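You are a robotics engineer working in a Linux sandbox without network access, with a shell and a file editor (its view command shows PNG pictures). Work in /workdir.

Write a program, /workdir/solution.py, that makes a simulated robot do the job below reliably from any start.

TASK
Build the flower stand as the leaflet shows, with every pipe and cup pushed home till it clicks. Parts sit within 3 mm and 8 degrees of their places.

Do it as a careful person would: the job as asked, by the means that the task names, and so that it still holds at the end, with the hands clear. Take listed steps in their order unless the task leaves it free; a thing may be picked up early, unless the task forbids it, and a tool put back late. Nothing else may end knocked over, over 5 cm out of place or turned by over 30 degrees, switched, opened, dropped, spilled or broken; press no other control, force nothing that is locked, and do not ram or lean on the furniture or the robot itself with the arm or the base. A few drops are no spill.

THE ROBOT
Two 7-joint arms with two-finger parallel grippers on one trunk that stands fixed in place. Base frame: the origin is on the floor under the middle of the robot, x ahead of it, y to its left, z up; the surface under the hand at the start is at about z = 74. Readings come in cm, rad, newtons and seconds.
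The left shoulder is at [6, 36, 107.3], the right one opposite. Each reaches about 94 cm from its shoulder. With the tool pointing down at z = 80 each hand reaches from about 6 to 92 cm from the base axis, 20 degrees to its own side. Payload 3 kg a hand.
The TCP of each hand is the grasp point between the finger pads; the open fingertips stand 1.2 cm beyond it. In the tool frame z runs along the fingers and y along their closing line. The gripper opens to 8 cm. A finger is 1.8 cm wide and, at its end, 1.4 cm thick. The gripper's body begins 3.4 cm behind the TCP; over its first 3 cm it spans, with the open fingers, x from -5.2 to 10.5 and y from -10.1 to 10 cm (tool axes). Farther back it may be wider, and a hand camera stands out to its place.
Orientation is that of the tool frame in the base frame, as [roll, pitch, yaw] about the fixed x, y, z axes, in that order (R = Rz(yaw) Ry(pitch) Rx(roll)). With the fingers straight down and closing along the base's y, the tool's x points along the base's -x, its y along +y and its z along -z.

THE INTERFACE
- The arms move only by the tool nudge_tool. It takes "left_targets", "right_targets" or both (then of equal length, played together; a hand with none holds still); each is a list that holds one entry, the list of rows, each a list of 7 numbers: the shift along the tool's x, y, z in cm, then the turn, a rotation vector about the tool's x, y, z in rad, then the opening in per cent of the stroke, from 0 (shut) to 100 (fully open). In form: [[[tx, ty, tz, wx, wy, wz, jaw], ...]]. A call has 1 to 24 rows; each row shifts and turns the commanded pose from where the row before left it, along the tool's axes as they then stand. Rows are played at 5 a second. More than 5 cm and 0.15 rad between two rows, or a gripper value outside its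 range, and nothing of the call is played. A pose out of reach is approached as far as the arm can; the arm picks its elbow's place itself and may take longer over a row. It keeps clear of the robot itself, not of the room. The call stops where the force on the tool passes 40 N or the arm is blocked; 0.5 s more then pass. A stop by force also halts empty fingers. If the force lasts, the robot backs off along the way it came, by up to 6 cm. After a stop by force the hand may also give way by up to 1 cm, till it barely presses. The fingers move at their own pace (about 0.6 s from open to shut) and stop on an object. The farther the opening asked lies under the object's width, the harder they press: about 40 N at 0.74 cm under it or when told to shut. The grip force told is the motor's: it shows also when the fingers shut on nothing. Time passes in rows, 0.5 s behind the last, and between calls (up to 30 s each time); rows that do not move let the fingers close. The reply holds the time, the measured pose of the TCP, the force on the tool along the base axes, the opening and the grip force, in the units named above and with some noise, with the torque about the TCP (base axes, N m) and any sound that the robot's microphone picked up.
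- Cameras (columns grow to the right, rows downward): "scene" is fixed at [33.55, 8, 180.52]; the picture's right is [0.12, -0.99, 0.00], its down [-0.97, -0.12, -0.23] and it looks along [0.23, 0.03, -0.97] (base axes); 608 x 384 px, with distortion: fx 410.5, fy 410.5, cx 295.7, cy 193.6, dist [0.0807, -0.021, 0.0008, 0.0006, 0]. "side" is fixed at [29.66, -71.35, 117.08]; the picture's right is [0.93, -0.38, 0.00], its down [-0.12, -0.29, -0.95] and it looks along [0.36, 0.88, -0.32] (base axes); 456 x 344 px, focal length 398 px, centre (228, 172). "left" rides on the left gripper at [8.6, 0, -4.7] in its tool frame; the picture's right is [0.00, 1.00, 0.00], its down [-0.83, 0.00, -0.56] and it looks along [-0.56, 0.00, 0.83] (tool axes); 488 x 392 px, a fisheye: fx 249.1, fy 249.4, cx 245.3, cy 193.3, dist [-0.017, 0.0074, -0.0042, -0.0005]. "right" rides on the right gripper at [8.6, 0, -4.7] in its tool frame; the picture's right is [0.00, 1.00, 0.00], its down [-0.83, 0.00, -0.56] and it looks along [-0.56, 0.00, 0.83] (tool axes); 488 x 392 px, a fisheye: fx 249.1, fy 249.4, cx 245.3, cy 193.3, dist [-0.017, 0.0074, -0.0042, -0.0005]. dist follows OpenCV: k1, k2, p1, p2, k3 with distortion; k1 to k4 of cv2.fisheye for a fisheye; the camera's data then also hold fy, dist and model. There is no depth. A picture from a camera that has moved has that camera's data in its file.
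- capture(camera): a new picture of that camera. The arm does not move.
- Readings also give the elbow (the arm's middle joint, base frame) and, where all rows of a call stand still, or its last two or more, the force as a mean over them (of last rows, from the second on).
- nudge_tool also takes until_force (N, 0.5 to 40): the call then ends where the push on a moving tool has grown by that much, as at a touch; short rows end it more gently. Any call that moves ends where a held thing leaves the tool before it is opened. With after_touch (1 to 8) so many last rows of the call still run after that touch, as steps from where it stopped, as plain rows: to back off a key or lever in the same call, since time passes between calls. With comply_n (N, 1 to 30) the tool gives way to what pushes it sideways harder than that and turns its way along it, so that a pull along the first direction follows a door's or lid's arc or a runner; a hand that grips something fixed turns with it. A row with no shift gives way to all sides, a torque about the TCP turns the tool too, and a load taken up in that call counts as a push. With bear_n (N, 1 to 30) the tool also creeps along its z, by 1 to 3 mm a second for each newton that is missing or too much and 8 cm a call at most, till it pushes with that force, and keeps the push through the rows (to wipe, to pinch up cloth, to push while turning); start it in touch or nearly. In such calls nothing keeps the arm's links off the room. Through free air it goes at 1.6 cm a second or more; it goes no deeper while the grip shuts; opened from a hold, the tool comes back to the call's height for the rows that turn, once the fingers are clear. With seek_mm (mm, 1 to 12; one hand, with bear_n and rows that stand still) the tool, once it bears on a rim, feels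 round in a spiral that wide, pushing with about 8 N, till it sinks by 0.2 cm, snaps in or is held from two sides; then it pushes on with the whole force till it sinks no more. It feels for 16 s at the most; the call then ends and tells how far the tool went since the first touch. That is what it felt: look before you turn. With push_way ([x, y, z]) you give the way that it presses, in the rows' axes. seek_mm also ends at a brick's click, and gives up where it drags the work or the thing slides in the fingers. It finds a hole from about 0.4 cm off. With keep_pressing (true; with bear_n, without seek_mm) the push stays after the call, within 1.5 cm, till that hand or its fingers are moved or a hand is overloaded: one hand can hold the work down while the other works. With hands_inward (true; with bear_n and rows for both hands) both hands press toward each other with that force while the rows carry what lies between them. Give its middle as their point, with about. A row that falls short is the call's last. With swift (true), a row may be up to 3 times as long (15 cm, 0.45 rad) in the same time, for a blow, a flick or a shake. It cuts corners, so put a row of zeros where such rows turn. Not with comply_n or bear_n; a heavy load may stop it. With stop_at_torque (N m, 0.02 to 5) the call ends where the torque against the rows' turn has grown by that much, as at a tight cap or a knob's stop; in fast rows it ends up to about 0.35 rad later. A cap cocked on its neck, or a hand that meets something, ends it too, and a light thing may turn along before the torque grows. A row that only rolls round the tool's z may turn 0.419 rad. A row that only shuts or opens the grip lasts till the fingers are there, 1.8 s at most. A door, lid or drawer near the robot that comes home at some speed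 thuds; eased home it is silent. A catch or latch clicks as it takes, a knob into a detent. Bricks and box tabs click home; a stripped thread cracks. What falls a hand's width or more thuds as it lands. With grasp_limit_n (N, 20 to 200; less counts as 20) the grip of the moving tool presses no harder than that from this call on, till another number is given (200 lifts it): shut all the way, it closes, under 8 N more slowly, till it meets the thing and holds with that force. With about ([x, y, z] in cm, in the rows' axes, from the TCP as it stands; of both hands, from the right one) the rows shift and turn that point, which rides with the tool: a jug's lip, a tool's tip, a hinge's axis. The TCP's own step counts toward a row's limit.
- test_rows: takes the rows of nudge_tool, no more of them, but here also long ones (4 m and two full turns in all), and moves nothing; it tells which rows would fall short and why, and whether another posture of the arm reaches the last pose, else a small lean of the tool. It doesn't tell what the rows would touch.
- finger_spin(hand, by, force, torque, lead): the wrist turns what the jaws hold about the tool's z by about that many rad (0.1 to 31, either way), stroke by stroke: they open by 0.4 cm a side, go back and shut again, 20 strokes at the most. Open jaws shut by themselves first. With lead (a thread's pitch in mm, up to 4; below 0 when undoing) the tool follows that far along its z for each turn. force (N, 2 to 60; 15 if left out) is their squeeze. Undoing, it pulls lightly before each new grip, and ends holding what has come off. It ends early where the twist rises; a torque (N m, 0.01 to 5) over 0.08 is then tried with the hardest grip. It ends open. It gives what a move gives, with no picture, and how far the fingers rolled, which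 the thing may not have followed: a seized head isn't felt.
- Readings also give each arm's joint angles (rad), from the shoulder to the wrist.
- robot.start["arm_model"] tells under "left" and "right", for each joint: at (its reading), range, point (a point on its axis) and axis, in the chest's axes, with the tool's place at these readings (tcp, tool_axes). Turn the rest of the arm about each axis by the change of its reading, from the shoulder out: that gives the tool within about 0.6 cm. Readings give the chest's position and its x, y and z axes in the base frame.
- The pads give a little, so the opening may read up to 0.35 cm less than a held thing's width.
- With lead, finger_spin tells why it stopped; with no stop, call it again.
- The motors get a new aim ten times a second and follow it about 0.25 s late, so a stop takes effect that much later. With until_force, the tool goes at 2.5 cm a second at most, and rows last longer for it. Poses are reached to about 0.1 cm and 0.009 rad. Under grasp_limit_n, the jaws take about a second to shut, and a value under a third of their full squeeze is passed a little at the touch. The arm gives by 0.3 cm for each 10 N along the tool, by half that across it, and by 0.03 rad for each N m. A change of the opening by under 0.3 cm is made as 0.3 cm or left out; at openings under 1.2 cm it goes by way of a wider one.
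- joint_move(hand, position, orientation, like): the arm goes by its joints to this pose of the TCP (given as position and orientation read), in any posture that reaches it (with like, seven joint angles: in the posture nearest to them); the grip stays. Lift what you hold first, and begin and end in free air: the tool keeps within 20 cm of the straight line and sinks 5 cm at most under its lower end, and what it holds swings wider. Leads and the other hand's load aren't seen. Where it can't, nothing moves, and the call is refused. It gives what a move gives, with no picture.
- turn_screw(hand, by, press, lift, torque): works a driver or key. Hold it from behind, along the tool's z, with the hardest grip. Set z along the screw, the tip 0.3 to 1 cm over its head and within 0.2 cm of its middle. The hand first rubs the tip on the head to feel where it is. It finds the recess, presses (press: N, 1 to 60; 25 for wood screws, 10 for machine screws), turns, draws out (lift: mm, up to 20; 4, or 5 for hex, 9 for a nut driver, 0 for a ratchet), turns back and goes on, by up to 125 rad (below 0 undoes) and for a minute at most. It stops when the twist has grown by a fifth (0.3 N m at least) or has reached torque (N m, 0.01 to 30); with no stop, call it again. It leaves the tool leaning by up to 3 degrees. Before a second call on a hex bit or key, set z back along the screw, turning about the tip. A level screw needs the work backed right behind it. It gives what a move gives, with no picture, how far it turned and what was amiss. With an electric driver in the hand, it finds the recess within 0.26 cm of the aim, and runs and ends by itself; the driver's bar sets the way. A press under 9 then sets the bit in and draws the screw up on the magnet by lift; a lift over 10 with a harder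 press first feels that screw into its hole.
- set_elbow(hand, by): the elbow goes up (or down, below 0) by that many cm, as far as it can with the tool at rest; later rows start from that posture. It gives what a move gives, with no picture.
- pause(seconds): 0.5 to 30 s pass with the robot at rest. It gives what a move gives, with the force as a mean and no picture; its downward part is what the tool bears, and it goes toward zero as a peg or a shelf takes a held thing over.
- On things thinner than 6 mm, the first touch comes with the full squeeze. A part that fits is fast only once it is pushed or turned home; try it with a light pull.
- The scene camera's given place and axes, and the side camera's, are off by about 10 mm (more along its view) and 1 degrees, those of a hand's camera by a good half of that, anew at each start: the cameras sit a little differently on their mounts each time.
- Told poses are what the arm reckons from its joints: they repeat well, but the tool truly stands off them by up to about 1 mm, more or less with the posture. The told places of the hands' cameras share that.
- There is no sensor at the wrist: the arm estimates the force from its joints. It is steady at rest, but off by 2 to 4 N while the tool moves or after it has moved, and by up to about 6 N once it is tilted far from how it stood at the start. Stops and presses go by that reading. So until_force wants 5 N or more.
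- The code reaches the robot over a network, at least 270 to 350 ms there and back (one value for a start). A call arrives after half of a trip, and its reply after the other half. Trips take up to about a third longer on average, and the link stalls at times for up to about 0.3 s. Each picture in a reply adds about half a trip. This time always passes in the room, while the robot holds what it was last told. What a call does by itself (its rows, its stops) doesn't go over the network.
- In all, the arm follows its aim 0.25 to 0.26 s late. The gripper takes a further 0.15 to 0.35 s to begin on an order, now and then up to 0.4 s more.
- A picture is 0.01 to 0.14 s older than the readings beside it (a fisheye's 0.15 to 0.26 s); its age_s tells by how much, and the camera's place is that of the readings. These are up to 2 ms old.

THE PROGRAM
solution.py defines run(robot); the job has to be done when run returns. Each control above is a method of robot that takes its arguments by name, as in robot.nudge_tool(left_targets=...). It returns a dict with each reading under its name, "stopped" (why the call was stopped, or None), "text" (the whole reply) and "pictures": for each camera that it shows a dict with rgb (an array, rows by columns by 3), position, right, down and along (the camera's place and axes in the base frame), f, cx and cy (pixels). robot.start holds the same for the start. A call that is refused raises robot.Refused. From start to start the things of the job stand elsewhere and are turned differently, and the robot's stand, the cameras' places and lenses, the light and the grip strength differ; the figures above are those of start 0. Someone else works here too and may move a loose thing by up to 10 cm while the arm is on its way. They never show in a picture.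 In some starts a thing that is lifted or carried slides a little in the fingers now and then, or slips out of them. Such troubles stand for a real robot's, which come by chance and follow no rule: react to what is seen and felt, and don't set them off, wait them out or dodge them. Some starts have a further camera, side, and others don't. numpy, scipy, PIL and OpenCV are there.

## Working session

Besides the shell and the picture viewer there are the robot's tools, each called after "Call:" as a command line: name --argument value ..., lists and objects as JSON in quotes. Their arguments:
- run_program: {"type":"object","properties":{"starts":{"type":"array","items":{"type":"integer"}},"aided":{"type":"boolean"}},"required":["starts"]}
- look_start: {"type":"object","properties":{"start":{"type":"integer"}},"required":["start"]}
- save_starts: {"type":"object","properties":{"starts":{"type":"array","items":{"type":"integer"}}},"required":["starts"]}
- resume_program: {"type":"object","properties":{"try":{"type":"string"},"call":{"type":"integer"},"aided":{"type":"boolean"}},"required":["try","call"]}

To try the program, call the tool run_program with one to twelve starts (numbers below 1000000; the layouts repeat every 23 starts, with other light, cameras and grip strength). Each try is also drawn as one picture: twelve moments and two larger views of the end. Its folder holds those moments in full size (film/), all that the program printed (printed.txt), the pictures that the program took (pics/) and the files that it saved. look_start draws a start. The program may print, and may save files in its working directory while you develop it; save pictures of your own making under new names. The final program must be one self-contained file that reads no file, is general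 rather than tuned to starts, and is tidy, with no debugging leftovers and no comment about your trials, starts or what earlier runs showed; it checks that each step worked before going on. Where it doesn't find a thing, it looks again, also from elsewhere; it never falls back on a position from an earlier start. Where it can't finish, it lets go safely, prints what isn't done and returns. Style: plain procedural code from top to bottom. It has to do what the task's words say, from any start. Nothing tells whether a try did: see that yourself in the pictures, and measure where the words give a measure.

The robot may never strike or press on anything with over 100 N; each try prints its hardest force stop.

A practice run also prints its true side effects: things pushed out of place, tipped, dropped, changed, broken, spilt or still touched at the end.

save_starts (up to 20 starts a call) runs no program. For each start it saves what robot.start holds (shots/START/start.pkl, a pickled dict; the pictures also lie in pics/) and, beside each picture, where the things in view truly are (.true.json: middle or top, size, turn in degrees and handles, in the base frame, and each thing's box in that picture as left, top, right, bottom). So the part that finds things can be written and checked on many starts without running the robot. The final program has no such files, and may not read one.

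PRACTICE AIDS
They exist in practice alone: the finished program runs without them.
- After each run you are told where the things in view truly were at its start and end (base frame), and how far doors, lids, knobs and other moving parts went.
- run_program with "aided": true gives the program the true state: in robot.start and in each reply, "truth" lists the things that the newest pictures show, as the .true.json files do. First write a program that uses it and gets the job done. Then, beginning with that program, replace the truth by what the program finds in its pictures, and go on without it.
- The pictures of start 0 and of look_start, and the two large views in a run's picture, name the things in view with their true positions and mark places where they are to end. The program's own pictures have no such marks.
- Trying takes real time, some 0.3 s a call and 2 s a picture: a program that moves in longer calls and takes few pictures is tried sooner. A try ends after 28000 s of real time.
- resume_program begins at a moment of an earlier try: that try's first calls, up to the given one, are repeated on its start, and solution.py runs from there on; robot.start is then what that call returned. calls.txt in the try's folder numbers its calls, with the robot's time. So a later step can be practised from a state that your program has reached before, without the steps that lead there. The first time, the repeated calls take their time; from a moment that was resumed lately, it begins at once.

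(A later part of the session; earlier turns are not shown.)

```bash
cd /workdir; cat dev/p3_arm.py dev/p6_plan.py
```

```text
# ---------------------------------------------------------------- arm kinematics

ARMS = {}


def read_arms(start):
    chest = frame(np.array(start["chest axes"]).T, start["chest position"])
    for hand, model in start["arm_model"].items():
        axes = unit(np.array(model["axis"]) @ chest[:3, :3].T)
        tool_axes = Rotation.from_matrix(chest[:3, :3] @ np.array(model["tool_axes"]).T).as_matrix()
        ARMS[hand] = dict(at=np.array(model["at"]), range=np.array(model["range"]), axes=axes,
                          cross=np.array([np.cross(np.eye(3), a) for a in axes]),
                          points=carry(chest, model["point"]), tool=frame(tool_axes, carry(chest, model["tcp"])))


def tool_pose(readings, hand):
    return frame(Rotation.from_euler("xyz", readings[hand + "_orientation"]).as_matrix(), readings[hand + "_position"])


def corners(*sections):
    """The corners of a block whose sections are given as (z, x from, x to, y from, y to)."""
    return np.array([(x, y, s[0]) for s in sections for x in s[1:3] for y in s[3:5]], float)


def gripper_blocks(width):
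    """The gripper as convex blocks in the tool frame."""
    finger = [corners((1.22, -0.88, 0.88, 0, 1.42), (-0.5, -0.9, 0.9, 0, 1.65)),
              corners((-0.5, -0.9, 0.9, 0.3, 1.65), (-2.0, -1.05, 1.05, 0.6, 2.62), (-3.4, -1.05, 1.05, 0, 2.62))]
    body = [corners((-3.4, -1.9, 1.9, y, y + 3.4), (-7, -2.7, 2.7, y, y + 3.4)) for y in np.arange(-10.2, 10, 3.4)]
    return [(block + Y * width / 2) * [1, side, 1] for side in (1, -1) for block in finger] + body


def forward(hand, q):
    """For rows of joint angles: the tool's poses, a point on each joint's axis, and the axes."""
    arm = ARMS[hand]
    R, t = np.tile(np.eye(3), (len(q), 1, 1)), np.zeros((len(q), 3))
    points, axes = [], []
    for i, K in enumerate(arm["cross"]):
        points.append(R @ arm["points"][i] + t)
        axes.append(R @ arm["axes"][i])
        d = (q[:, i] - arm["at"][i])[:, None, None]
        R = R @ (np.eye(3) + np.sin(d) * K + (1 - np.cos(d)) * (K @ K))
        t = points[-1] - R @ arm["points"][i]
    T = np.tile(np.eye(4), (len(q), 1, 1))
    T[:, :3, :3], T[:, :3, 3] = R, t
    return T @ arm["tool"], np.stack(points, 1), np.stack(axes, 1)


def joint_room(hand, q):
    low, high = ARMS[hand]["range"].T
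    return np.minimum(q - low, high - q).min(-1)


def solve_joints(hand, goals, seed=None):
    """Joint angles for many tool poses, and which of the poses they reach. With a seed the posture stays near it."""
    arm = ARMS[hand]
    low, high = arm["range"].T
    if seed is None:
        q = np.tile([0, 0.6, 0, 1.5, 0, 0.9, 0], (len(goals), 1)).astype(float)
        out = goals[:, :3, 3] - 15 * goals[:, :3, 2] - arm["points"][0]
        q[:, 0] = np.arctan2(out[:, 1], out[:, 0]) * arm["axes"][0, 2]
        T, _, axes = forward(hand, q)
        rest = Rotation.from_matrix(T[:, :3, :3].transpose(0, 2, 1) @ goals[:, :3, :3]).as_quat()
        q[:, 6] = 2 * np.arctan2(rest[:, 2], rest[:, 3]) * np.sign((axes[:, 6] * T[:, :3, 2]).sum(1))
    else:
        q = np.array(np.broadcast_to(seed, (len(goals), 7)), float)
    rounds = 30 if seed is None else 12
    for n in range(rounds + 1):
        if seed is None and n < 15:
            middle = (low[6] + high[6]) / 2
            q[:, 6] = (q[:, 6] - middle + math.pi) % (2 * math.pi) - math.pi + middle
        T, points, axes = forward(hand, q)
        miss = np.hstack([goals[:, :3, 3] - T[:, :3, 3],
                          20 * Rotation.from_matrix(goals[:, :3, :3] @ T[:, :3, :3].transpose(0, 2, 1)).as_rotvec()])
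        if n == rounds:
            return q, (np.linalg.norm(miss, axis=1) < 0.1) & (joint_room(hand, q) > 0.03)
        J = np.concatenate([np.cross(axes, T[:, None, :3, 3] - points), 20 * axes], 2).transpose(0, 2, 1)
        wish = np.maximum(low + 0.45 - q, 0) - np.maximum(q - high + 0.45, 0)
        if seed is None:
            wish -= q * [0, 0, 0.25, 0, 0.1, 0, 0]
        wish *= 0.6 * (n < rounds - 4)
        miss -= (J @ wish[:, :, None])[:, :, 0]
        step = wish + (J.transpose(0, 2, 1) @ np.linalg.solve(J @ J.transpose(0, 2, 1) + 0.5 * np.eye(6), miss[:, :, None]))[:, :, 0]
        q += step / np.maximum(1, np.abs(step).max(1, keepdims=True) / 0.4)
        q[:, :6] = np.clip(q[:, :6], low[:6], high[:6])
        q[:, 3] = np.maximum(q[:, 3], 0.52)


# ---------------------------------------------------------------- planning grips and ways

STATE = {}
BUILT = ["hub"]
SITE = {}
HOVER = 7.0
PAD = 0.35
SWEEP = 13.7
WELL_INSIDE = 9.0

FINGER_BALLS = np.array([(x, y, 1.02, 0.2) for x in (-0.68, 0.68) for y in (0.2, 1.22)]
                        + [(x, 0.72, z, 0.72) for x in (-0.25, 0.25) for z in (0.5, -0.3)]
                        + [(0, 1.35, -1.3, 1.1), (0, 1.5, -2.4, 1.25)])
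PALM_BALLS = np.array([(0, y, -5.3, 2.0) for y in np.linspace(-8.4, 8.4, 9)] + [(0, y, -7.5, 2.8) for y in np.linspace(-7.8, 7.8, 6)]
                      + [(x, y, -4.6, 1.1) for x in (-0.8, 0.8) for y in (-9.2, -5.2, -3.2, 3.2, 5.2, 9.2)]
                      + [(x, y, -4.1, 0.7) for x in (-1.1, 1.1) for y in (-1.2, 0, 1.2)]
                      + [(-4.4, y, z, 0.9) for y in (-0.8, 0.8) for z in (-5.1, -6.3, -7.5)]
                      + [(9.2, 0, -6.4, 1.9), (7.2, 0, -7.1, 0.9), (5.7, 0, -7.7, 0.9), (4.2, 0, -8.3, 0.9)]
                      + [(0, 0, -12, 4.8), (0, 0, -16, 5.0), (0, 0, -21, 6.0), (4.7, 4.7, -13.3, 2.8), (4.7, -4.7, -13.3, 2.8)])

# Round stretches by which a part can be held: origin, axis, and for each place on it (height, radius, cost).
HOLDS = {
    "hub": [((0, 0, 0), Z, [(3.0, 1.35, 0)])],
    "hub side": [((0, 0, 0), -X, [(2.7, 1.35, 0)])],
    "stand": [((0, 0, 0), axis, [(7.3, 1.0, 0), (8.9, 1.0, 0.3)]) for axis in (X, Y, -X, -Y)],
    "leg": [((0, 0, 0), Z, [(7.1, 1.0, 0), (5.5, 1.0, 0.6)])],
    "upright": [((0, 0, 0), Z, [(8.2, 1.35, 0), (4.8, 1.0, 0.5), (1.5, 1.0, 1.5)])],
    "long riser": [((0, 0, 0), Z, [(8.7, 1.35, 0), (5.2, 1.0, 0.5), (1.5, 1.0, 1.5)])],
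    "short riser": [((0, 0, 0), Z, [(5.5, 1.15, 0), (2.2, 0.8, 1.0)])],
    "ring": [((0, 0, 0), Z, [(1.45, 2.9, 0), (1.7, 2.9, 0.3)])],
    "ring aside": [((0, 0, 0), Z, [(1.2, 2.9, 0), (1.5, 2.9, 0.2)])],
    "fork": [((5.5, 0, 0), Z, [(6.9, 1.35, 0)]), ((-5.5, 0, 0), Z, [(6.9, 1.15, 0.2)])],
    "fork collar": [((0, 0, 0), Z, [(3.2, 1.3, 0), (3.6, 1.3, 0.3)])],
    "wide cup": [((0, 0, 0), Z, [(4.5, 2.6, 0), (1.0, 1.0, 2.0)])],
    "narrow cup": [((0, 0, 0), Z, [(4.5, 2.0, 0), (1.0, 0.8, 2.0)])],
}
SLANTS = {"ring": (39, 43, 47, 51), "ring aside": (45, 60, 75, 90), "hub side": (12, 20), "fork collar": (70, 80, 90)}
BRACES = np.array([frame(down(0, -slant), -2.7 * X) for slant in SLANTS["hub side"]])


def tool(hand):
    return tool_pose(STATE, hand)


def joints(hand):
    return np.array(STATE[hand + "_joint angles"])


def other(hand):
    return HANDS[hand == "left"]


def load_of(hand):
    return [name for name in HELD if HELD[name] == hand]


def placed(name):
    return tool(HELD[name]) @ POSES[name] if name in HELD else POSES[name]


def loose_parts():
    return [name for name in PARTS if name in POSES and name not in BUILT and name not in HELD]


def hand_balls(poses, widths, load=()):
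    """Balls (x, y, z, radius) that cover the gripper at each of many poses, and what it carries."""
    fingers = FINGER_BALLS + np.broadcast_to(widths, len(poses))[:, None, None] * [0, 0.5, 0, 0]
    rigid = np.vstack([PALM_BALLS] + [table_of(skin_of([name])[::13], [0.3]) for name in load])
    balls = np.concatenate([fingers, fingers * [1, -1, 1, 1], np.tile(rigid, (len(poses), 1, 1))], 1)
    balls[..., :3] = balls[..., :3] @ poses[:, :3, :3].transpose(0, 2, 1) + poses[:, None, :3, 3]
    return balls


def arm_balls(hand, q):
    points = forward(hand, q)[1]
    shoulder, elbow, wrist = points[:, 1], points[:, 3], points[:, 4]
    centres = [(shoulder + elbow) / 2] + [elbow + (wrist - elbow) * share for share in np.linspace(0, 1, 6)]
    return np.concatenate([np.stack(centres, 1), np.full((len(q), len(centres), 1), 8.0)], 2)


def obstacles(without=(), arm=None, poses=None):
    """The surfaces of the parts, and of one of the arms as it stands or at other tool poses, as a tree of points."""
    points = [np.zeros((1, 3))]
    points += [carry(placed(name), shape_of(name)["skin"]) for name in PARTS if name in POSES and name not in without]
    if arm:
        poses, q = (tool(arm)[None], joints(arm)[None]) if poses is None else (poses, solve_joints(arm, poses)[0])
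        balls = np.vstack([*hand_balls(poses, STATE[arm + "_gripper_width"]), *arm_balls(arm, q)])
        points += [balls[:, :3] + balls[:, 3:] * unit(np.array(way)) for way in itertools.product((-1, 0, 1), repeat=3)]
    return cKDTree(np.vstack(points))


def clearance(balls, tree, slabs=FIXTURES):
    centres = balls[..., :3]
    return (np.minimum(tree.query(centres, distance_upper_bound=12)[0], slab_gap(centres, slabs)) - balls[..., 3]).min(-1)


def pose_costs(hand, poses, widths, tree, offsets=(0 * Z,), least=0.12):
    """How awkward each tool pose is, also when shifted by the offsets; infinite out of reach or too near anything."""
    gap, widths = np.full(len(poses), 9.0), np.broadcast_to(widths, len(poses))
    for offset in offsets:
        live = gap > least
        gap[live] = np.minimum(gap[live], clearance(hand_balls(poses[live], widths[live]) + [*offset, 0], tree))
    costs, q, live = np.full(len(poses), np.inf), np.zeros((len(poses), 7)), np.flatnonzero(gap > least)
    if len(live):
        q[live], reached = solve_joints(hand, poses[live])
        moved = poses[live].copy()
        moved[:, :3, 3] += offsets[-1]
        far, reached_too = solve_joints(hand, moved, q[live])
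        room = np.minimum(joint_room(hand, q[live]), joint_room(hand, far))
        bend = np.minimum(q[live, 3], far[:, 3])
        free = reached & reached_too & (room > 0.12) & (bend > 0.6) & (clearance(arm_balls(hand, q[live]), tree) > 1)
        cost = (4 * np.maximum(0.55 - room, 0) + 3 * np.maximum(1.05 - bend, 0) + 0.3 * np.maximum(np.abs(q[live, 4]) - 0.6, 0)
                + 2 * np.maximum(least + 0.35 - gap[live], 0) + 0.2 * np.maximum(least + 2 - gap[live], 0))
        costs[live[free]] = cost[free]
    return costs, q


def grips_of(hold, pose):
    """The ways to hold a part at this pose from above: tool poses in the part's frame, its width, the opening and a cost for each."""
    rows, flips = [], (-1,) if hold == "hub side" else (1, -1)
    for origin, axis, places in HOLDS[hold]:
        up = pose[2, :3] - pose[2, :3] @ axis * axis
        first = unit(up) if np.linalg.norm(up) > 0.5 else np.roll(axis, 1)
        for swing, slant in itertools.product(range(0, 360, 15), np.radians(SLANTS.get(hold, range(-90, 91, 15)))):
            out = turn(axis, swing) @ first
            z, x = -math.sin(slant) * axis - math.cos(slant) * out, math.sin(slant) * out - math.cos(slant) * axis
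            y = np.cross(z, x)
            if z @ pose[2, :3] > -0.55 or abs(y @ pose[2, :3]) > 0.35 or hold == "fork" and abs(y[0]) < 0.85:
                continue
            for (height, radius, cost), flip, proud, spare in itertools.product(places, flips, (0, 0.3, 0.6), (0.7, 0.3)):
                G = frame(np.column_stack([flip * x, flip * y, z]), origin + height * axis + proud * out - PAD * z)
                askew = 2 * abs(y @ pose[2, :3]) + 0.25 * (flip < 0) + 0.3 * (1 + z @ pose[2, :3])
                rows.append((G, 2 * radius, 2 * (radius + spare), cost + proud ** 2 + 1.5 * (0.7 - spare) + askew))
    return [np.array(column) for column in zip(*rows)]


def sweep(*stops):
    """Offsets at short steps along a way that begins with no offset."""
    stops = [0 * Z, *stops]
    return [a + (b - a) * t for a, b in zip(stops, stops[1:]) for t in np.linspace(0, 1, 2 + int(math.dist(a, b) / 2))[1:]]


def picks_of(hand, hold, pose, tree):
    """The grips that this hand can take on a part at this pose."""
    grips = grips_of(hold, pose)
    if not grips:
        return None
    poses, widths, openings, costs = grips
    more, q = pose_costs(hand, pose @ poses, openings, tree, [0 * Z] + sweep(HOVER * Z))
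    free = np.isfinite(more)
    costs = costs + more + RANDOM.uniform(0, 0.15 * min(STATE["setbacks"], 4), len(costs))
    return dict(grip=poses[free], width=widths[free], opening=openings[free], cost=costs[free], q=q[free]) if free.any() else None


def best_plan(hand, name, picks, goals, tree, offsets, tries=6):
    """The cheapest pair of a pick and a goal for the part that this hand can bring together and leave again, or None."""
    if picks is None:
        return None
    goals, own = np.asarray(goals), cKDTree(shape_of(name)["skin"])
    which, goal = np.indices((len(picks["grip"]), len(goals))).reshape(2, -1)
    poses = goals[goal] @ picks["grip"][which]
    lean = 1 + poses[:, 2, 2]
    guess = np.where(lean < 0.55, picks["cost"][which] + 2 * lean ** 2 + 2 * np.abs(poses[:, 2, 1]), np.inf)
    order = np.argsort(guess)[:np.isfinite(guess).sum()]
    figures = np.round(table_of(poses[order, :3].reshape(-1, 12), picks["opening"][which[order], None]), 2)
    marks = figures @ np.sqrt(np.arange(2, 15) * math.pi)
    order, best = order[np.sort(np.unique(marks, return_index=True)[1])], None
    for batch in [order[i:i + 300] for i in range(0, len(order), 300)][:tries]:
        if best and guess[batch[0]] > best["cost"]:
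            break
        batch = batch[clearance(hand_balls(poses[batch], picks["width"][which[batch]]), tree) > 0.2]
        for rise in (1, 2.5, 4.5, HOVER):
            balls = hand_balls(picks["grip"][which[batch]], picks["opening"][which[batch]])
            gaps = own.query(balls[..., :3] + rise * goals[goal[batch], None, 2, :3], distance_upper_bound=7)[0] - balls[..., 3]
            batch = batch[gaps.min(1) > 0.12]
        more, q = pose_costs(hand, poses[batch], picks["opening"][which[batch]], tree, [0 * Z] + offsets)
        costs = guess[batch] + more + 0.12 * np.abs(q - picks["q"][which[batch]]).max(1)
        if len(batch) and costs.min() < (best["cost"] if best else np.inf):
            i = batch[costs.argmin()]
            best = dict({key: picks[key][which[i]] for key in picks}, hand=hand, goal=goals[goal[i]], cost=costs.min())
    return best


def cheapest(plans):
    return min(filter(None, plans), key=lambda plan: plan["cost"], default=None)


def short_of_inside(points):
    """How much nearer to the table's front edge, which runs along the board's, points lie than is safe for a loose part."""
    return np.maximum(WELL_INSIDE - SHAPES["board"]["half"][0] - carry(inverse(POSES["board"]), points)[..., 0], 0)


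def way_up(hand):
    """Tool poses that lift a load off its place: from near the table's edge slantwise in over the table, where there is room."""
    start, load = tool(hand), load_of(hand)
    inward = POSES["board"][:3, 0] * short_of_inside(carry(placed(load[0]), middle_of(load[0])))
    tree = obstacles(load, other(hand))
< truncated lines 288-298 >
...venly, straight in."""
    load, start = load_of(hand), tool(hand)
    tree, tight = obstacles(load, other(hand)), []

    def gaps(poses, q):
        return np.minimum(clearance(hand_balls(poses, width, load), tree), clearance(arm_balls(hand, q), tree))

    def shortfall(poses, q):
        """How far a stretch falls short of a comfortable clearance; infinite if it is too close."""
        gone, gap = np.linalg.norm(poses[:, :3, 3] - np.array([start, goal])[:, None, :3, 3], axis=2), gaps(poses, q)
        if (gap < np.minimum((ends - 0.4 + 0.03 * gone).min(0), 0.5)).any():
            return np.inf
        return (np.minimum((ends - 0.3 + 0.25 * gone).min(0), 3.0) - gap).max()

    def exits(pose, q):
        """Straight stretches that lead away from a pose: each as its cost, its shortfall, its poses and the last posture."""
        palm = carry(pose, -8 * Z)
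        off_stand = palm - placed("hub")[:3, 3] if "hub" in POSES else 0 * X
        aside = [unit(way * [1, 1, 0]) for way in (ARMS[hand]["points"][0] - palm, off_stand)]
        found = [(0, -1, [pose], q)]
        for way, extra in zip([Z, -pose[:3, 2], unit(aside[0] + 0.7 * Z), unit(aside[1] + 0.7 * Z)], (0, 6, 8, 8)):
            poses, posture, worst = [pose], q, -1
            for length in range(2, 38, 2):
                poses = poses + [shifted(pose, length * way)]
                (posture,), (reached,) = solve_joints(hand, poses[-1][None], posture)
                worst = max(worst, shortfall(poses[-1][None], posture[None])) if reached else np.inf
                if np.isinf(worst):
                    break
                if length in ((4, 8, 14, 20, 28, 36) if extra == 0 else (8, 16, 26)):
                    found.append((length + extra, worst, poses, posture))
        return found

    def across(a, b, drawn_in):
        via = (a + b) / 2 - [0, drawn_in, 0, 0, 0, 0, 0]
        q = np.vstack([np.linspace(c, d, 3 + int(np.abs(c - d).max() / 0.08))[1:] for c, d in ((a, via), (via, b))])
        return forward(hand, q)[0], q

    ends = gaps(np.array([start, goal]), np.array([joints(hand), q_goal]))[:, None]
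    direct = across(joints(hand), q_goal, 0)
    if shortfall(*direct) <= 0:
        yield np.array([*direct[0][:-1], goal])
    choices = sorted(itertools.product(exits(start, joints(hand)), exits(goal, q_goal), (0, 0.4)),
                     key=lambda way: way[0][0] + way[1][0] + 50 * way[2] + 15 * max(way[0][1], way[1][1], 0))
    for out, back, drawn_in in choices:
        poses, q = across(out[3], back[3], drawn_in)
        lack, way = shortfall(poses, q), np.array([*out[2][1:], *poses[:-1], *back[2][::-1]])
        if lack <= max(out[1], back[1], 0):
            yield way
        elif np.isfinite(lack):
            tight.append((lack, way))
    yield from (way for _, way in sorted(tight, key=lambda way: way[0]))


# Where each part goes: the part that takes it, its origin there, and how far it slides on.
JOINTS = {
    "leg": ("hub", (DEPTH, 0, 0), DEPTH), "upright": ("hub", (0, 0, 2.1), DEPTH), "ring": ("upright", (0, 0, -0.75), 10.05),
    "fork": ("upright", (0, 0, 7.5), DEPTH),
    "long riser": ("fork", (5.5, 0, 6.2), DEPTH), "short riser": ("fork", (-5.5, 0, 6.2), DEPTH),
    "wide cup": ("long riser", (0, 0, 8.0), DEPTH), "narrow cup": ("short riser", (0, 0, 4.8), DEPTH),
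}


def seat_of(name):
    parent, spot, _ = JOINTS[kind_of(name)]
    hub, base = placed("hub"), placed(parent)
    return frame(align(hub[:3, 2], base[:3, 2]) @ hub[:3, :3] @ turn(Y, 90 * (name in LEGS)), carry(base, spot))


def plan_fitting(name):
    """The best way to take a part from where it lies straight to its seat, with that seat in the camera's view, or None."""
    seat, depth, plans = seat_of(name), JOINTS[kind_of(name)][2], []
    goals = [seat @ frame(turn(Z, spin)) for spin in range(0, 360, 90 if name == "fork" else 15)]
    way_out = (depth + 1) * seat[:3, 2]
    bracing = ("right", None if "hub" in HELD else POSES["hub"] @ BRACES) if name in LEGS else ()
    for hand in ["left"] if name in LEGS else HANDS:
        picks = picks_of(hand, kind_of(name), POSES[name], obstacles([], *bracing))
        if picks:
            cameras = picks["grip"] @ MOUNTS[hand]
            sight = unit(-Z - cameras[:, :3, 3])
            central, grazing = (sight * cameras[:, :3, 2]).sum(1), -sight[:, 2] * (name != "ring")
            picks["cost"] += np.where(central > 0.77, 2 * ramp(central, 0.88, 0.77) + 2 * ramp(grazing, 0.9, 0.98), np.inf)
        plans.append(best_plan(hand, name, picks, goals, obstacles([name], *bracing), sweep(way_out, way_out + 4 * Z)))
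    return cheapest(plans)


def could_fit(name, pose):
    """What fitting a part from this pose would cost once its turn has come; infinite if it cannot be done."""
    known = dict(POSES)
    for part in [part for part in loose_parts() if in_the_way(part)] + (BUILT[1:] if name in LEGS else []):
        del POSES[part]
    if name in LEGS or len(BUILT) <= len(LEGS):
        POSES["hub"] = SITE["pose"]
    for part in PARTS[len(LEGS) + 1:PARTS.index(name)]:
        if part not in BUILT:
            POSES[part] = seat_of(part)
    POSES[name] = pose
    plan = plan_fitting(name)
    POSES.update(known)
    for part in set(POSES) - set(known):
        del POSES[part]
    return plan["cost"] if plan else np.inf


def in_the_way(name, site=None):
    """Whether a part lies where the legs are fed in and swung round."""
    local = carry(inverse(SITE["pose"] if site is None else site), skin_of([name]))
    return bool((np.hypot(local[:, 0], local[:, 1]) < SWEEP + 1.3 + 3 * (local[:, 2] > 1.8)).any()
                or (np.hypot(local[:, 0] - SWEEP, local[:, 1]) < 3.6).any())


def lying_over(name):
    """The loose parts that overhang this one, so that lifting it would knock them."""
    skin = skin_of([name])
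    backs = {part: inverse(POSES[part]) for part in loose_parts() if part != name}
    return [part for part, back in backs.items()
            if hidden(shape_of(part), carry(back, skin), carry(back, skin[0] + 1000 * Z)).sum() > 8]


def choose_site():
    """The hub's pose on the board for building: room to swing the legs, easy for both arms, and with little to clear away."""
    sites = np.array([frame(turn(Z, feed), carry(POSES["board"], [x, y, 2.15]))
                      for x, y, feed in itertools.product(range(-4, 5, 2), range(-10, 11), range(60, 121, 15))])
    rim = np.vstack([SWEEP * around(SWEEP, 1.5), (SWEEP + 2.8) * X]) - 0.6 * Z
    empty = obstacles(PARTS)
    sites = sites[[slab_gap(carry(site, rim), FIXTURES[1:]).min() > 1.2 for site in sites]]
    require(len(sites), "there is no room on the board")
    costs = (pose_costs("right", sites @ frame(down(0, -16), -2.7 * X), 4, empty, [0 * Z, HOVER * Z])[0]
             + pose_costs("left", sites @ frame(down(0, 30), 9 * X + 0.5 * Z), 4, empty, [0 * Z, HOVER * Z])[0])
    require(np.isfinite(costs.min()), "the arms cannot meet over the board")
    for i in np.flatnonzero(costs < costs.min() + 2):
        costs[i] += (sum((1.5 if name in LEGS else 0.5) * in_the_way(name, sites[i]) for name in loose_parts())
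                     + 0.02 * math.dist(sites[i, :2, 3], POSES["board"][:2, 3]) + 0.3 * abs(sites[i, 0, 0]) - 100)
    SITE["pose"] = sites[costs.argmin()]


def stands_free(name, pose, tree):
    """Whether a part could be left at this pose: on an even surface, apart from other things and from the stand."""
    skin = carry(pose, shape_of(name)["skin"])
    feet = skin[skin[:, 2] < skin[:, 2].min() + 0.25]
    feet = (feet[::len(feet) // 10 + 1, None] + 1.2 * around(1, 1)).reshape(-1, 3)
    skin = skin[::5]
    if feet[0, 2] < TABLE + 0.5:
        cells = np.clip(np.int32((skin[:, :2] - BARE["low"]) / 0.5), 0, np.array(BARE["room"].shape) - 1)
        if BARE["room"][tuple(cells.T)].min() < 2:
            return False
    return (np.abs(slab_gap(feet, holes=True)).max() < 0.4 and slab_gap(skin + 0.5 * Z).min() > 0.3
            and slab_gap(skin, ["rest", "leaflet"]).min() > skin[:, 2].min() - TABLE - 0.1
            and tree.query(skin, distance_upper_bound=4)[0].min() > 3.2
            and np.linalg.norm(skin[:, :2] - SITE["pose"][:2, 3], axis=1).min() > SWEEP + 4.5)


def picks_aside(name, pose, tree):
    """For each hand that can take a part at this pose at all, its grips."""
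    picks = {hand: picks_of(hand, "ring aside" if name == "ring" else kind_of(name), pose, tree) for hand in HANDS}
    return {hand: picks[hand] for hand in HANDS if picks[hand]}


def plan_parking(name, shunned):
    """A way to put a part aside, well away from the shunned parts, so that it can be fitted from there later, or None."""
    pose, tree, picks = POSES[name], obstacles([name]), picks_aside(name, POSES[name], obstacles())
    spots = carry(POSES["board"], [(x, y, 0) for x in np.arange(-21, 16, 3) for y in np.arange(-66, 67, 3)])
    spots[:, 2] = TABLE + 6
    spots[:, 2] -= slab_gap(spots, FIXTURES[:2])
    spots = spots[obstacles([part for part in PARTS if part not in shunned]).query(spots)[0] > 13]
    if name in LEGS:
        spots = spots[carry(inverse(SITE["pose"]), spots)[:, 0] > 0]
    remoteness = np.linalg.norm(spots - SITE["pose"][:3, 3] + 6 * X, axis=1) + 3 * short_of_inside(spots)
    spots = spots[np.argsort(remoteness + RANDOM.uniform(0, 3 * STATE["setbacks"], len(spots)))]
    rests = [resting(name, lean, roll) for lean, roll, _ in RESTS[kind_of(name)] if lean < 180]
    rests.sort(key=lambda rest: angle(rest[2, :3], pose[2, :3]) if name == "fork"
               else abs(angle(rest[:3, 2], Z) - angle(pose[:3, 2], Z)))
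    for rest in rests:
        spins = [math.degrees(math.atan2(pose[2, 1], -pose[2, 0]))] if abs(pose[2, 2]) < 0.7 else range(0, 360, 30)
        if name == "fork" or rest[2, 2] > 0.99:
            spins = [0]
        found = []
        for hand in picks:
            shoulder, tried = ARMS[hand]["points"][0], []
            for spot in spots[np.linalg.norm(spots - shoulder, axis=1) < 86]:
                if len(tried) == 5 or any(math.dist(spot, past) < 7 for past in tried):
                    continue
                goals = [frame(turn(Z, yaw), spot) @ rest for yaw in range(0, 360, 30)]
                goals = [goal for goal in goals if stands_free(name, goal, tree)]
                if len(goals) > 3:
                    tried.append(spot)
                    goals.sort(key=lambda goal: -goal[:2, 2] @ unit(spot - shoulder)[:2])
                    for goal in goals[::2]:
                        spun = [goal @ frame(turn(Z, spin)) for spin in spins]
                        plan = best_plan(hand, name, picks[hand], spun, tree, sweep(HOVER * Z), 2)
                        if plan:
                            plan["cost"] += math.dist(spot, pose[:3, 3]) / 40 + short_of_inside(spot) / 5
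                            plan["cost"] += could_fit(name, goal) if name != "hub" else 0
                            if np.isfinite(plan["cost"]):
                                found.append(plan)
                                break
                    if found and found[-1]["hand"] == hand:
                        break
        if found:
            return cheapest(found)
    return None


def plan_shove(name):
    """Where shut fingers can come down beside a hemmed-in part and push it into the open, or None."""
    pose, skin, others, plans = POSES[name], skin_of([name]), obstacles([name]), []
    board, middle = POSES["board"], carry(pose, middle_of(name))
    centres = [carry(pose, origin + height * axis) for origin, axis, places in HOLDS[kind_of(name)] for height, _, _ in places]
    for azimuth in math.degrees(math.atan2(board[1, 0], board[0, 0])) + np.arange(0, 360, 30):
        way, after = turn(Z, azimuth) @ X, []
        for distance in (1.8, 3.5, 5.5, 8, 11):
            moved, forward_by = skin[::5] + distance * way, way @ board[:3, 0]
            at_edge = forward_by < -0.1 and carry(inverse(board), middle + distance * way)[0] < 1.5 - SHAPES["board"]["half"][0]
            if at_edge or slab_gap(moved + 0.4 * Z).min() < 0 or others.query(moved)[0].min() < 0.4:
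                break
            after = [picks["cost"].min() for picks in picks_aside(name, shifted(pose, 0.8 * distance * way), others).values()]
            if after:
                break
        if not after:
            continue
        starts, costs = [], []
        for centre, high, flip, pitch in itertools.product(centres, (-0.3, 0.1, 0.35, 0.6), (0, 180), (0, -12, 12)):
            behind = ((skin - centre)[np.abs((skin - centre) @ np.cross(Z, way)) < 1.4] @ way).min()
            starts.append(frame(down(azimuth + flip, pitch), centre + (behind - 1.3) * way + (1.22 + high) * Z))
            costs.append(3 * high + abs(pitch) / 15 + distance / 4 + min(after) / 2 + max(-forward_by, 0))
        for hand in HANDS:
            total = (costs + pose_costs(hand, np.array(starts), 0, obstacles(), [0 * Z] + sweep(HOVER * Z), 0.05)[0]
                     + pose_costs(hand, np.array(starts), 0, others, sweep(distance * way), 0.05)[0])
            if np.isfinite(total.min()):
                grip = inverse(pose) @ starts[total.argmin()]
                plans.append(dict(hand=hand, grip=grip, way=way, distance=distance, cost=total.min()))
    return cheapest(plans)


def plan_sliding(name):
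    """How the stand can be slid along the board, just so far that a part beside it can be taken in many more ways, or None."""
    known, hub, board, others = dict(POSES), POSES["hub"], POSES["board"], obstacles(BUILT)

    def choice(tree):
        return sum(len(picks["cost"]) for picks in picks_aside(name, POSES[name], tree).values())

    needed, skin = 3 * choice(obstacles()) + 1, skin_of(BUILT)[::5]
    picks = {hand: picks_of(hand, "stand" if "upright" in BUILT else "hub", hub, obstacles()) for hand in HANDS}
    least = min(0.4, 0.6 * others.query(skin)[0].min())
    moves = itertools.product(range(-8, 9, 2), range(-12, 13, 3), (0, -20, 20, -40, 40)) if choice(others) >= needed else []
    for x, y, spin in sorted(moves, key=lambda by: math.hypot(*by[:2]) + abs(by[2]) / 8):
        way = [shifted(turned_about(hub[:3, 3], turn(Z, t * spin)), t * board[:3, :3] @ [x, y, 0]) for t in np.linspace(0.125, 1, 8)]
        swept = np.array([carry(step, skin) for step in way])
        on_board = (np.abs(carry(inverse(board), swept[-1])[:, :2]) < SHAPES["board"]["half"][:2] + 0.8).all()
        if on_board and slab_gap(swept, FIXTURES[1:]).min() > 0.8 and others.query(swept, distance_upper_bound=1)[0].min() > least:
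            POSES.update({part: way[-2] @ known[part] for part in BUILT})
            freed = choice(obstacles()) >= needed
            POSES.update(known)
            plan = freed and cheapest(best_plan(hand, "hub", picks[hand], [way[-1] @ hub], others, sweep(HOVER * Z)) for hand in HANDS)
            if plan and clearance(hand_balls(way @ hub @ plan["grip"], plan["width"]), others).min() > 0.3:
                return dict(plan, way=way)
    return None
```

```bash
cd /workdir; cat dev/p7_move.py; sed -n 1,270p dev/p8_job.py
```

```text
# ---------------------------------------------------------------- moving the arms

JAWS = {hand: 8.0 for hand in HANDS}


def require(condition, trouble):
    if not condition:
        raise RuntimeError(trouble)


def take_readings(reply):
    STATE.update(reply)
    STATE["clicks"] += sum("heard" in line and ("snap" in line or "click" in line) for line in reply["text"].splitlines())


def rows_through(hand, poses, step, swing):
    """Rows that lead the tool through the poses at an even pace, none longer than step (cm) or swing (rad)."""
    poses = [tool(hand), *poses]
    moves = [(b[:3, 3] - a[:3, 3], rotvec(a[:3, :3].T @ b[:3, :3])) for a, b in zip(poses, poses[1:])]
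    marks = np.cumsum([0] + [max(np.linalg.norm(shift) / step, np.linalg.norm(spin) / swing, 1e-6) for shift, spin in moves])
    rows, last = [], poses[0]
    for share in np.interp(np.linspace(0, marks[-1], math.ceil(marks[-1]) + 1)[1:], marks, np.arange(len(marks))):
        i = min(int(share), len(moves) - 1)
        pose = shifted(poses[i] @ twist(np.r_[0, 0, 0, moves[i][1] * (share - i)]), moves[i][0] * (share - i))
        change, last = inverse(last) @ pose, pose
        rows.append([*change[:3, 3].tolist(), *rotvec(change[:3, :3]).tolist(), JAWS[hand] / 0.08])
    return rows


def play(robot, hand, rows, until_force=None):
    """Plays rows. Tells whether they ended early at the force asked; any other stop is a trouble."""
    for i in range(0, len(rows), 24):
        options = {"until_force": until_force} if until_force else {}
        take_readings(robot.nudge_tool(**{hand + "_targets": [rows[i:i + 24]]}, **options))
        if STATE["stopped"]:
            require(until_force and "as was asked" in STATE["stopped"], "the %s arm %s" % (hand, STATE["stopped"]))
            return True
    return False


def still(hand):
    return [[0.0] * 6 + [JAWS[hand] / 0.08]]


def move(robot, hand, goal, step=1.5, until_force=None):
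    return play(robot, hand, rows_through(hand, [goal], step, 0.06) + still(hand), until_force)


def set_jaws(robot, hand, opening):
    JAWS[hand] = min(float(opening), 8.0)
    play(robot, hand, still(hand) * 2)


def in_reach(robot, hand, poses):
    coarse = max(1.0, len(rows_through(hand, poses, 6, 0.2)) / 23)
    return "fall short" not in robot.test_rows(**{hand + "_targets": [rows_through(hand, poses, 6 * coarse, 0.2 * coarse)]})["text"]


def travel(robot, hand, goal):
    """Takes the tool to the goal by a way that keeps the arm and its load clear of everything known."""
    q_goal, reached = solve_joints(hand, goal[None])
    if not reached[0]:
        q_goal, reached = solve_joints(hand, goal[None], solve_joints(hand, shifted(goal, -HOVER * Z)[None])[0])
    require(reached[0], "a pose is out of the %s arm's reach" % hand)
    width = max(STATE[hand + "_gripper_width"], JAWS[hand])
    for poses in itertools.islice(find_way(hand, goal, q_goal[0], width), 12):
        if in_reach(robot, hand, poses):
            play(robot, hand, rows_through(hand, poses, 3.5, 0.13) + still(hand))
            require(near(tool(hand), goal, 1.5, 5), "the %s arm fell short" % hand)
            return
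    require(False, "the %s arm has no clear way" % hand)


def park(robot, hand):
    """Takes an empty hand out of the other's way, to its own side."""
    side = np.sign(ARMS[hand]["points"][0, 1])
    goal = frame(down(20 * side), [42, 56 * side, 104])
    if not load_of(hand) and not near(tool(hand), goal, 1.5, 5):
        travel(robot, hand, goal)


def look(robot, hand):
    return make_view(hand, robot.capture(camera=hand)["pictures"][hand], STATE)


def look_at(robot, hand, target, distance):
    """A view of a spot from about above it, from the nearest pose that is free."""
    out = target - ARMS[hand]["points"][0]
    azimuth, poses, costs = math.degrees(math.atan2(out[1], out[0])), [], []
    for yaw, pitch, back, farther in itertools.product((0, -35, 35), (14, 4, -6, -16), (0, 6, 12, 20), (0, 7, 14)):
        R = down(0.7 * azimuth + yaw, pitch)
        eye = target - back * unit(out * [1, 1, 0]) - (distance + farther) * R @ MOUNTS[hand][:3, 2]
        poses.append(frame(R, eye - R @ MOUNTS[hand][:3, 3]))
        costs.append(abs(yaw) / 70 + (14 - pitch) / 30 + back / 8 + farther / 8)
    costs = costs + pose_costs(hand, np.array(poses), 8.0, obstacles(arm=other(hand)), least=4)[0]
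    require(np.isfinite(costs.min()), "the %s hand finds no place to look from" % hand)
    JAWS[hand] = 8.0
    travel(robot, hand, poses[costs.argmin()])
    return look(robot, hand)


# ---------------------------------------------------------------- the job

SEARCH_ORDER = ["block", "hub"] + LEGS + ["wide cup", "narrow cup", "ring", "upright", "fork", "long riser", "short riser"]
UNCLICKED = []
TAKEN_AT = {}
SUSPECTED = set()
MISSED = []
STANDING, RAISED = TABLE + 2.6, 0.6
PROBES = [(0, 0), (-0.22, 0), (0.22, 0), (-0.45, 0), (0.45, 0), (0, 0.2), (0, -0.2),
          (-0.25, 0.3), (-0.25, -0.3), (0.25, 0.3), (0.25, -0.3)]
SLIDING = [0.4, 0.4, 0.02, 0.05, 0.05, 2]
MOST_SETBACKS = 12
MOST_STEPS = 90


def body_of(name):
    """The names of the things that move as one with this one."""
    return list(BUILT) if name == "hub" else [name]


def top_of_stand():
    return skin_of(BUILT)[:, 2].max() if "hub" in POSES else TABLE


def first_look(robot):
    """Finds the board, and how the cameras sit on their mounts."""
    views = [make_view(hand, robot.start["pictures"][hand], robot.start) for hand in HANDS if hand in robot.start["pictures"]]
    for x, y in ((64, 22), (52, 28), (74, 18)):
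        views += [look_at(robot, hand, np.array([x, side * y, TABLE]), 46) for hand, side in (("right", -1), ("left", 1))]
        if find_board(views):
            return views
    del POSES["board"]
    require(False, "the work board is not in sight")


def find_again(name, views):
    """Fits a thing near its last known pose. Tells how believable it is there."""
    names = body_of(name)
    close, single = best_views(names, views), name in PARTS and len(names) == 1
    fit([(names, [0.5, 0.5, 0.2, 4, 4, 6] if single else [0.5, 0.5, 0.2, 0.3, 0.3, 3])], close, [4, 3, 2, 2])
    return worth_of(names, close)


def poses_at_seat(name, last):
    """Where a part that was last at this pose may have stayed on the stand: in its seat, or caught askew at the mouth."""
    seat, depth = seat_of(name), JOINTS[kind_of(name)][2]
    seat = frame(align(last[:3, 2], seat[:3, 2]) @ last[:3, :3], seat[:3, 3])
    leans = [np.eye(4)] + [frame(turn(way, 18), (depth - 0.7) * Z) for way in around(1, 1)]
    return [seat @ lean @ frame(turn(Z, spin)) for spin in ((0, -20, 20, -40, 40) if name == "fork" else [0]) for lean in leans]


def in_seat(name):
    """A part's pose when it is set straight and home in its seat, turned as it is."""
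    seat, pose = seat_of(name), placed(name)
    return frame(align(pose[:3, 2], seat[:3, 2]) @ pose[:3, :3], seat[:3, 3])


def is_seated(name):
    seat, pose = seat_of(name), placed(name)
    off = carry(inverse(seat), pose[:3, 3])
    return math.hypot(*off[:2]) < 0.45 and -0.6 < off[2] < (0.6 if name == "ring" else 1.6) and angle(pose[:3, 2], seat[:3, 2]) < 7


def count_in(name):
    """Takes a seated part as a part of the stand. It stays due till it has clicked. The hub's x axis marks its next free socket."""
    BUILT.extend([name] * (name not in BUILT))
    UNCLICKED[:] = [] if STATE["clicks"] or name == "ring" else [name]
    STATE["clicks"] = 0
    if name in LEGS and not UNCLICKED:
        POSES["hub"] = POSES["hub"] @ frame(turn(Z, -90))


def find_things(views):
    """Checks every thing at its last known pose, and searches for those that are not plainly there."""
    if UNCLICKED:
        BUILT.remove(UNCLICKED.pop())
    due, names = unfinished()[0], [name for name in SEARCH_ORDER if name == "hub" or name not in BUILT]
    worths = {name: find_again(name, views) if name in POSES else 0 for name in names}
    note("again", *["%s %.2f" % item for item in worths.items()])  # DEV
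    unsure = {name: {part: POSES.pop(part) for part in body_of(name) if part in POSES} for name in names if worths[name] < 0.5}
    space = edge_layers(views, POSES["board"][:2, 3] - [27, 70], POSES["board"][:2, 3] + [33, 60]) if unsure else None
    for name, before in unsure.items():
        POSES.update(before)
        hunches = poses_at_seat(name, before.get(name, np.eye(4))) if name == due and SITE and "hub" in POSES else []
        worth = locate(body_of(name), views, space, [0.9] if name == "block" else (0.2, 0.9, 2.5), hunches)
        note("found", name, worth, carry(POSES[name], middle_of(name)), angle(POSES[name][:3, 2], Z))  # DEV
        lasting = before and (name == "block" or len(before) > 1)
        if worth < max(worths[name] + 0.1, 0.4 if lasting else 0.3):
            POSES.update(before)
            if worths[name] < 0.3 and not lasting:
                print("I do not see the %s." % name)
                del POSES[name]
    if due in POSES and "hub" in POSES and is_seated(due):
        count_in(due)


def survey(robot):
    """Looks over the table from twelve places, other ones after each setback, and finds every thing that lies there."""
    first = "block" not in POSES
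    earlier, views = first_look(robot) if first else [], []
    jitter = np.append(RANDOM.uniform(-4, 4, 2), 0) * (STATE["setbacks"] > 0)
    for hand, lanes in (("right", (-8, -26, -45)), ("left", (38, 20, 3))):
        park(robot, other(hand))
        for x, y in zip((-10, 8, 8, -10, -10, 8), np.repeat(lanes, 2)):
            views.append(look_at(robot, hand, POSES["board"][:3, 3] + [x, y, 0] + jitter, 31 + max(0, top_of_stand() - 92)))
    if first:
        calibrate(earlier + views, ["board"], [8, 6, 4, 3, 2, 2])
    if "leaflet" not in POSES:
        find_leaflet(earlier + views)
    find_things(views)
    if first:
        calibrate(views, [name for name in POSES if name != "leaflet"], [3, 2, 2, 2])
    if "rest" not in POSES and any(leg in POSES for leg in LEGS):
        find_rest(views)
    find_bare_table(views)
    require("block" in POSES and "hub" in POSES, "the hub or the block is not in sight")
    if not SITE:
        choose_site()


def level_stand(views):
    """A stand that seems about level on the board, or just over it in a hand, is level, with its parts in their seats."""
    hub, holder = placed("hub"), tool(HELD["hub"]) if "hub" in HELD else np.eye(4)
    levelling = shifted(turned_about(hub[:3, 3], align(hub[:3, 2], Z)), Z * (STANDING + RAISED * ("hub" in HELD) - hub[2, 3]))
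    if near(hub, levelling @ hub, 0.8, 5):
        for name in BUILT:
            POSES[name] = inverse(holder) @ (levelling @ placed(name) if name in ["hub"] + LEGS else in_seat(name))
        fit([(BUILT, SLIDING)], views, [4, 3, 2, 2])


def confirm(names, views):
    """Fits a resting thing, and the loose things round it, to close pictures, which must bear them out."""
    name = names[0]
    middle = carry(placed(name), middle_of(name))
    if name in loose_parts() or names == ["hub"]:
        share = track(names, views, [0.5, 0.5, 0.2, 4, 4, 6], look_alikes(name, views, 6) + ROLLED)
        gap = floor_gaps(names).min()
        if gap < 0.6:
            POSES[name] = shifted(POSES[name], -Z * max(gap, -0.5))
            fit([(names, [0.3, 0.3, 0.05, 2, 2, 3])], views, [4, 3, 2, 2])
    else:
        share = track(names, views, [0.5, 0.5, 0.15, 0.6, 0.6, 3], ROLLED if name == "hub" else ())
    if name == "hub":
        level_stand(views)
    note("confirm", name, share, carry(placed(name), middle_of(name)) - middle)  # DEV
    if share < 0.32:
        DOUBTED.append((kind_of(name), middle))
    require(share >= 0.32, "the %s is not where it was" % name)
    tree = cKDTree(carry(placed(name), shape_of(name)["skin"]))
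    for part in loose_parts() if len(views) == 1 else []:
        if part != name and tree.query(skin_of([part])[::10])[0].min() < 12 and support([part], views)[1] > 60:
            share = track([part], views, [0.2, 0.2, 0.1, 1, 1, 2], ROLLED[:8])
            note("neighbour", part, share)  # DEV
            if share < 0.25 and part not in SUSPECTED:
                SUSPECTED.add(part)
                require(False, "the %s is not where it was" % part)


def take_hold(hand, names):
    for name in names:
        POSES[name], HELD[name] = inverse(tool(hand)) @ POSES[name], hand


def hover_over(robot, plan, names, opening):
    """Brings the hand over a thing, set as planned, and checks the thing's place from there."""
    hand = plan["hand"]
    park(robot, other(hand))
    JAWS[hand] = opening
    travel(robot, hand, shifted(placed(names[0]) @ plan["grip"], HOVER * Z))
    views = [look(robot, hand)]
    confirm(names, views)
    return views


def pick(robot, plan, names):
    """Grips a thing as planned. Returns False, with nothing touched, if a closer look calls for another plan."""
    hand, grip, name = plan["hand"], plan["grip"], names[0]
    note("pick", name, hand, plan["cost"], (placed(name) @ grip)[:3, 3], angle((placed(name) @ grip)[:3, 2], -Z), (plan["goal"] @ grip)[:3, 3], angle((plan["goal"] @ grip)[:3, 2], -Z))  # DEV
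    views = hover_over(robot, plan, names, plan["opening"])
    goal = placed(name) @ grip
    room = pose_costs(hand, goal[None], JAWS[hand], obstacles(), [0 * Z] + sweep(HOVER * Z), -0.05)[0][0]
    if np.isinf(room) or not near(shifted(goal, HOVER * Z), tool(hand), 2.5, 12):
        return False
    touched = play(robot, hand, rows_through(hand, [shifted(goal, 4 * Z), goal], 0.5, 0.04) + still(hand), 12)
    require(not touched, "the fingers met something beside the %s" % name)
    views.append(look(robot, hand))
    confirm(names, views)
    goal, (share, length) = placed(name) @ grip, support(names, views[-1:])
    note("pick correction", name, carry(inverse(tool(hand)), goal[:3, 3]))  # DEV
    require(near(goal, tool(hand), 1.0, 12) and (share > 0.24 or length < 60), "the %s has moved" % name)
    if math.dist(goal[:3, 3], tool(hand)[:3, 3]) > 0.08:
        move(robot, hand, frame(tool(hand)[:3, :3], goal[:3, 3]), 0.3)
    set_jaws(robot, hand, 0)
    width = STATE[hand + "_gripper_width"] + 0.08
    if name == "fork" and name not in BUILT and 2.1 < width < 2.9 and (width > 2.5) != (plan["width"] > 2.5):
        other_arm = frame(turn(Z, 180))
        POSES[name], plan["goal"], plan["width"] = POSES[name] @ other_arm, plan["goal"] @ other_arm, width
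        note("other arm", width)  # DEV
    require(width > 1.1 and abs(width - plan["width"]) < 0.8, "the fingers missed the %s" % name)
    if name in HELD:
        POSES[name] = placed(name)
    take_hold(hand, names)
    return True


def lift(robot, hand, height=HOVER):
    move(robot, hand, shifted(tool(hand), height * Z))


def carry_to(robot, hand, goal):
    """Lifts what the hand has just gripped and takes it to the goal, noting the way back."""
    TAKEN_AT[hand] = tool(hand)
    play(robot, hand, rows_through(hand, way_up(hand), 1.5, 0.06) + still(hand))
    travel(robot, hand, goal)


def check_hold(hand, name, view):
    """Measures how a part lies in the fingers."""
    require(STATE[hand + "_gripper_width"] > 1.0, "the %s has slipped from the fingers" % name)
    before = POSES[name]  # DEV
    for _ in range(4):
        believed = POSES[name]
        share = track(body_of(name), [view], [0.3, 0.08, 0.3, 2, 6, 2], SLID)
        if angle(believed[:3, 2], POSES[name][:3, 2]) < 1.5:
            break
    note("hold", name, share, (inverse(before) @ POSES[name])[:3, 3], np.degrees(rotvec(POSES[name][:3, :3] @ before[:3, :3].T)))  # DEV
    require(share > 0.3, "the %s has shifted in the fingers" % name)


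def push_on(hand, way, free):
    return float((np.array(free) - STATE[hand + "_ft_force"]) @ way)


def advance(robot, hand, way, distance, step, until_force):
    """Goes along a line till the force has grown by so much. Tells whether it has."""
    return play(robot, hand, rows_through(hand, [shifted(tool(hand), distance * way)], step, 1), until_force)


def ease_off(robot, hand, way, free):
    for _ in range(3):
        if push_on(hand, way, free) > 5:
            move(robot, hand, shifted(tool(hand), -0.04 * push_on(hand, way, free) * way), 0.3)


def release(hand):
    TAKEN_AT.pop(hand, None)
    for name in load_of(hand):
        POSES[name] = placed(name)
        del HELD[name]


def let_go(robot, hand, opening):
    release(hand)
    set_jaws(robot, hand, opening)
    lift(robot, hand)


def put_down(robot, plan, name):
    hand = plan["hand"]
    carry_to(robot, hand, shifted(plan["goal"] @ inverse(POSES[name]), HOVER * Z))
    check_hold(hand, name, look(robot, hand))
    touched = move(robot, hand, shifted(plan["goal"] @ inverse(POSES[name]), 0.6 * Z), 0.5, 10)
    require(not touched or (placed(name) - plan["goal"])[2, 3] < 1.5, "the %s met something on its way down" % name)
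    require(touched or advance(robot, hand, -Z, 1.4, 0.12, 5), "nothing bears the %s" % name)
    let_go(robot, hand, plan["opening"])


def sight_seat(hand, name, views):
```

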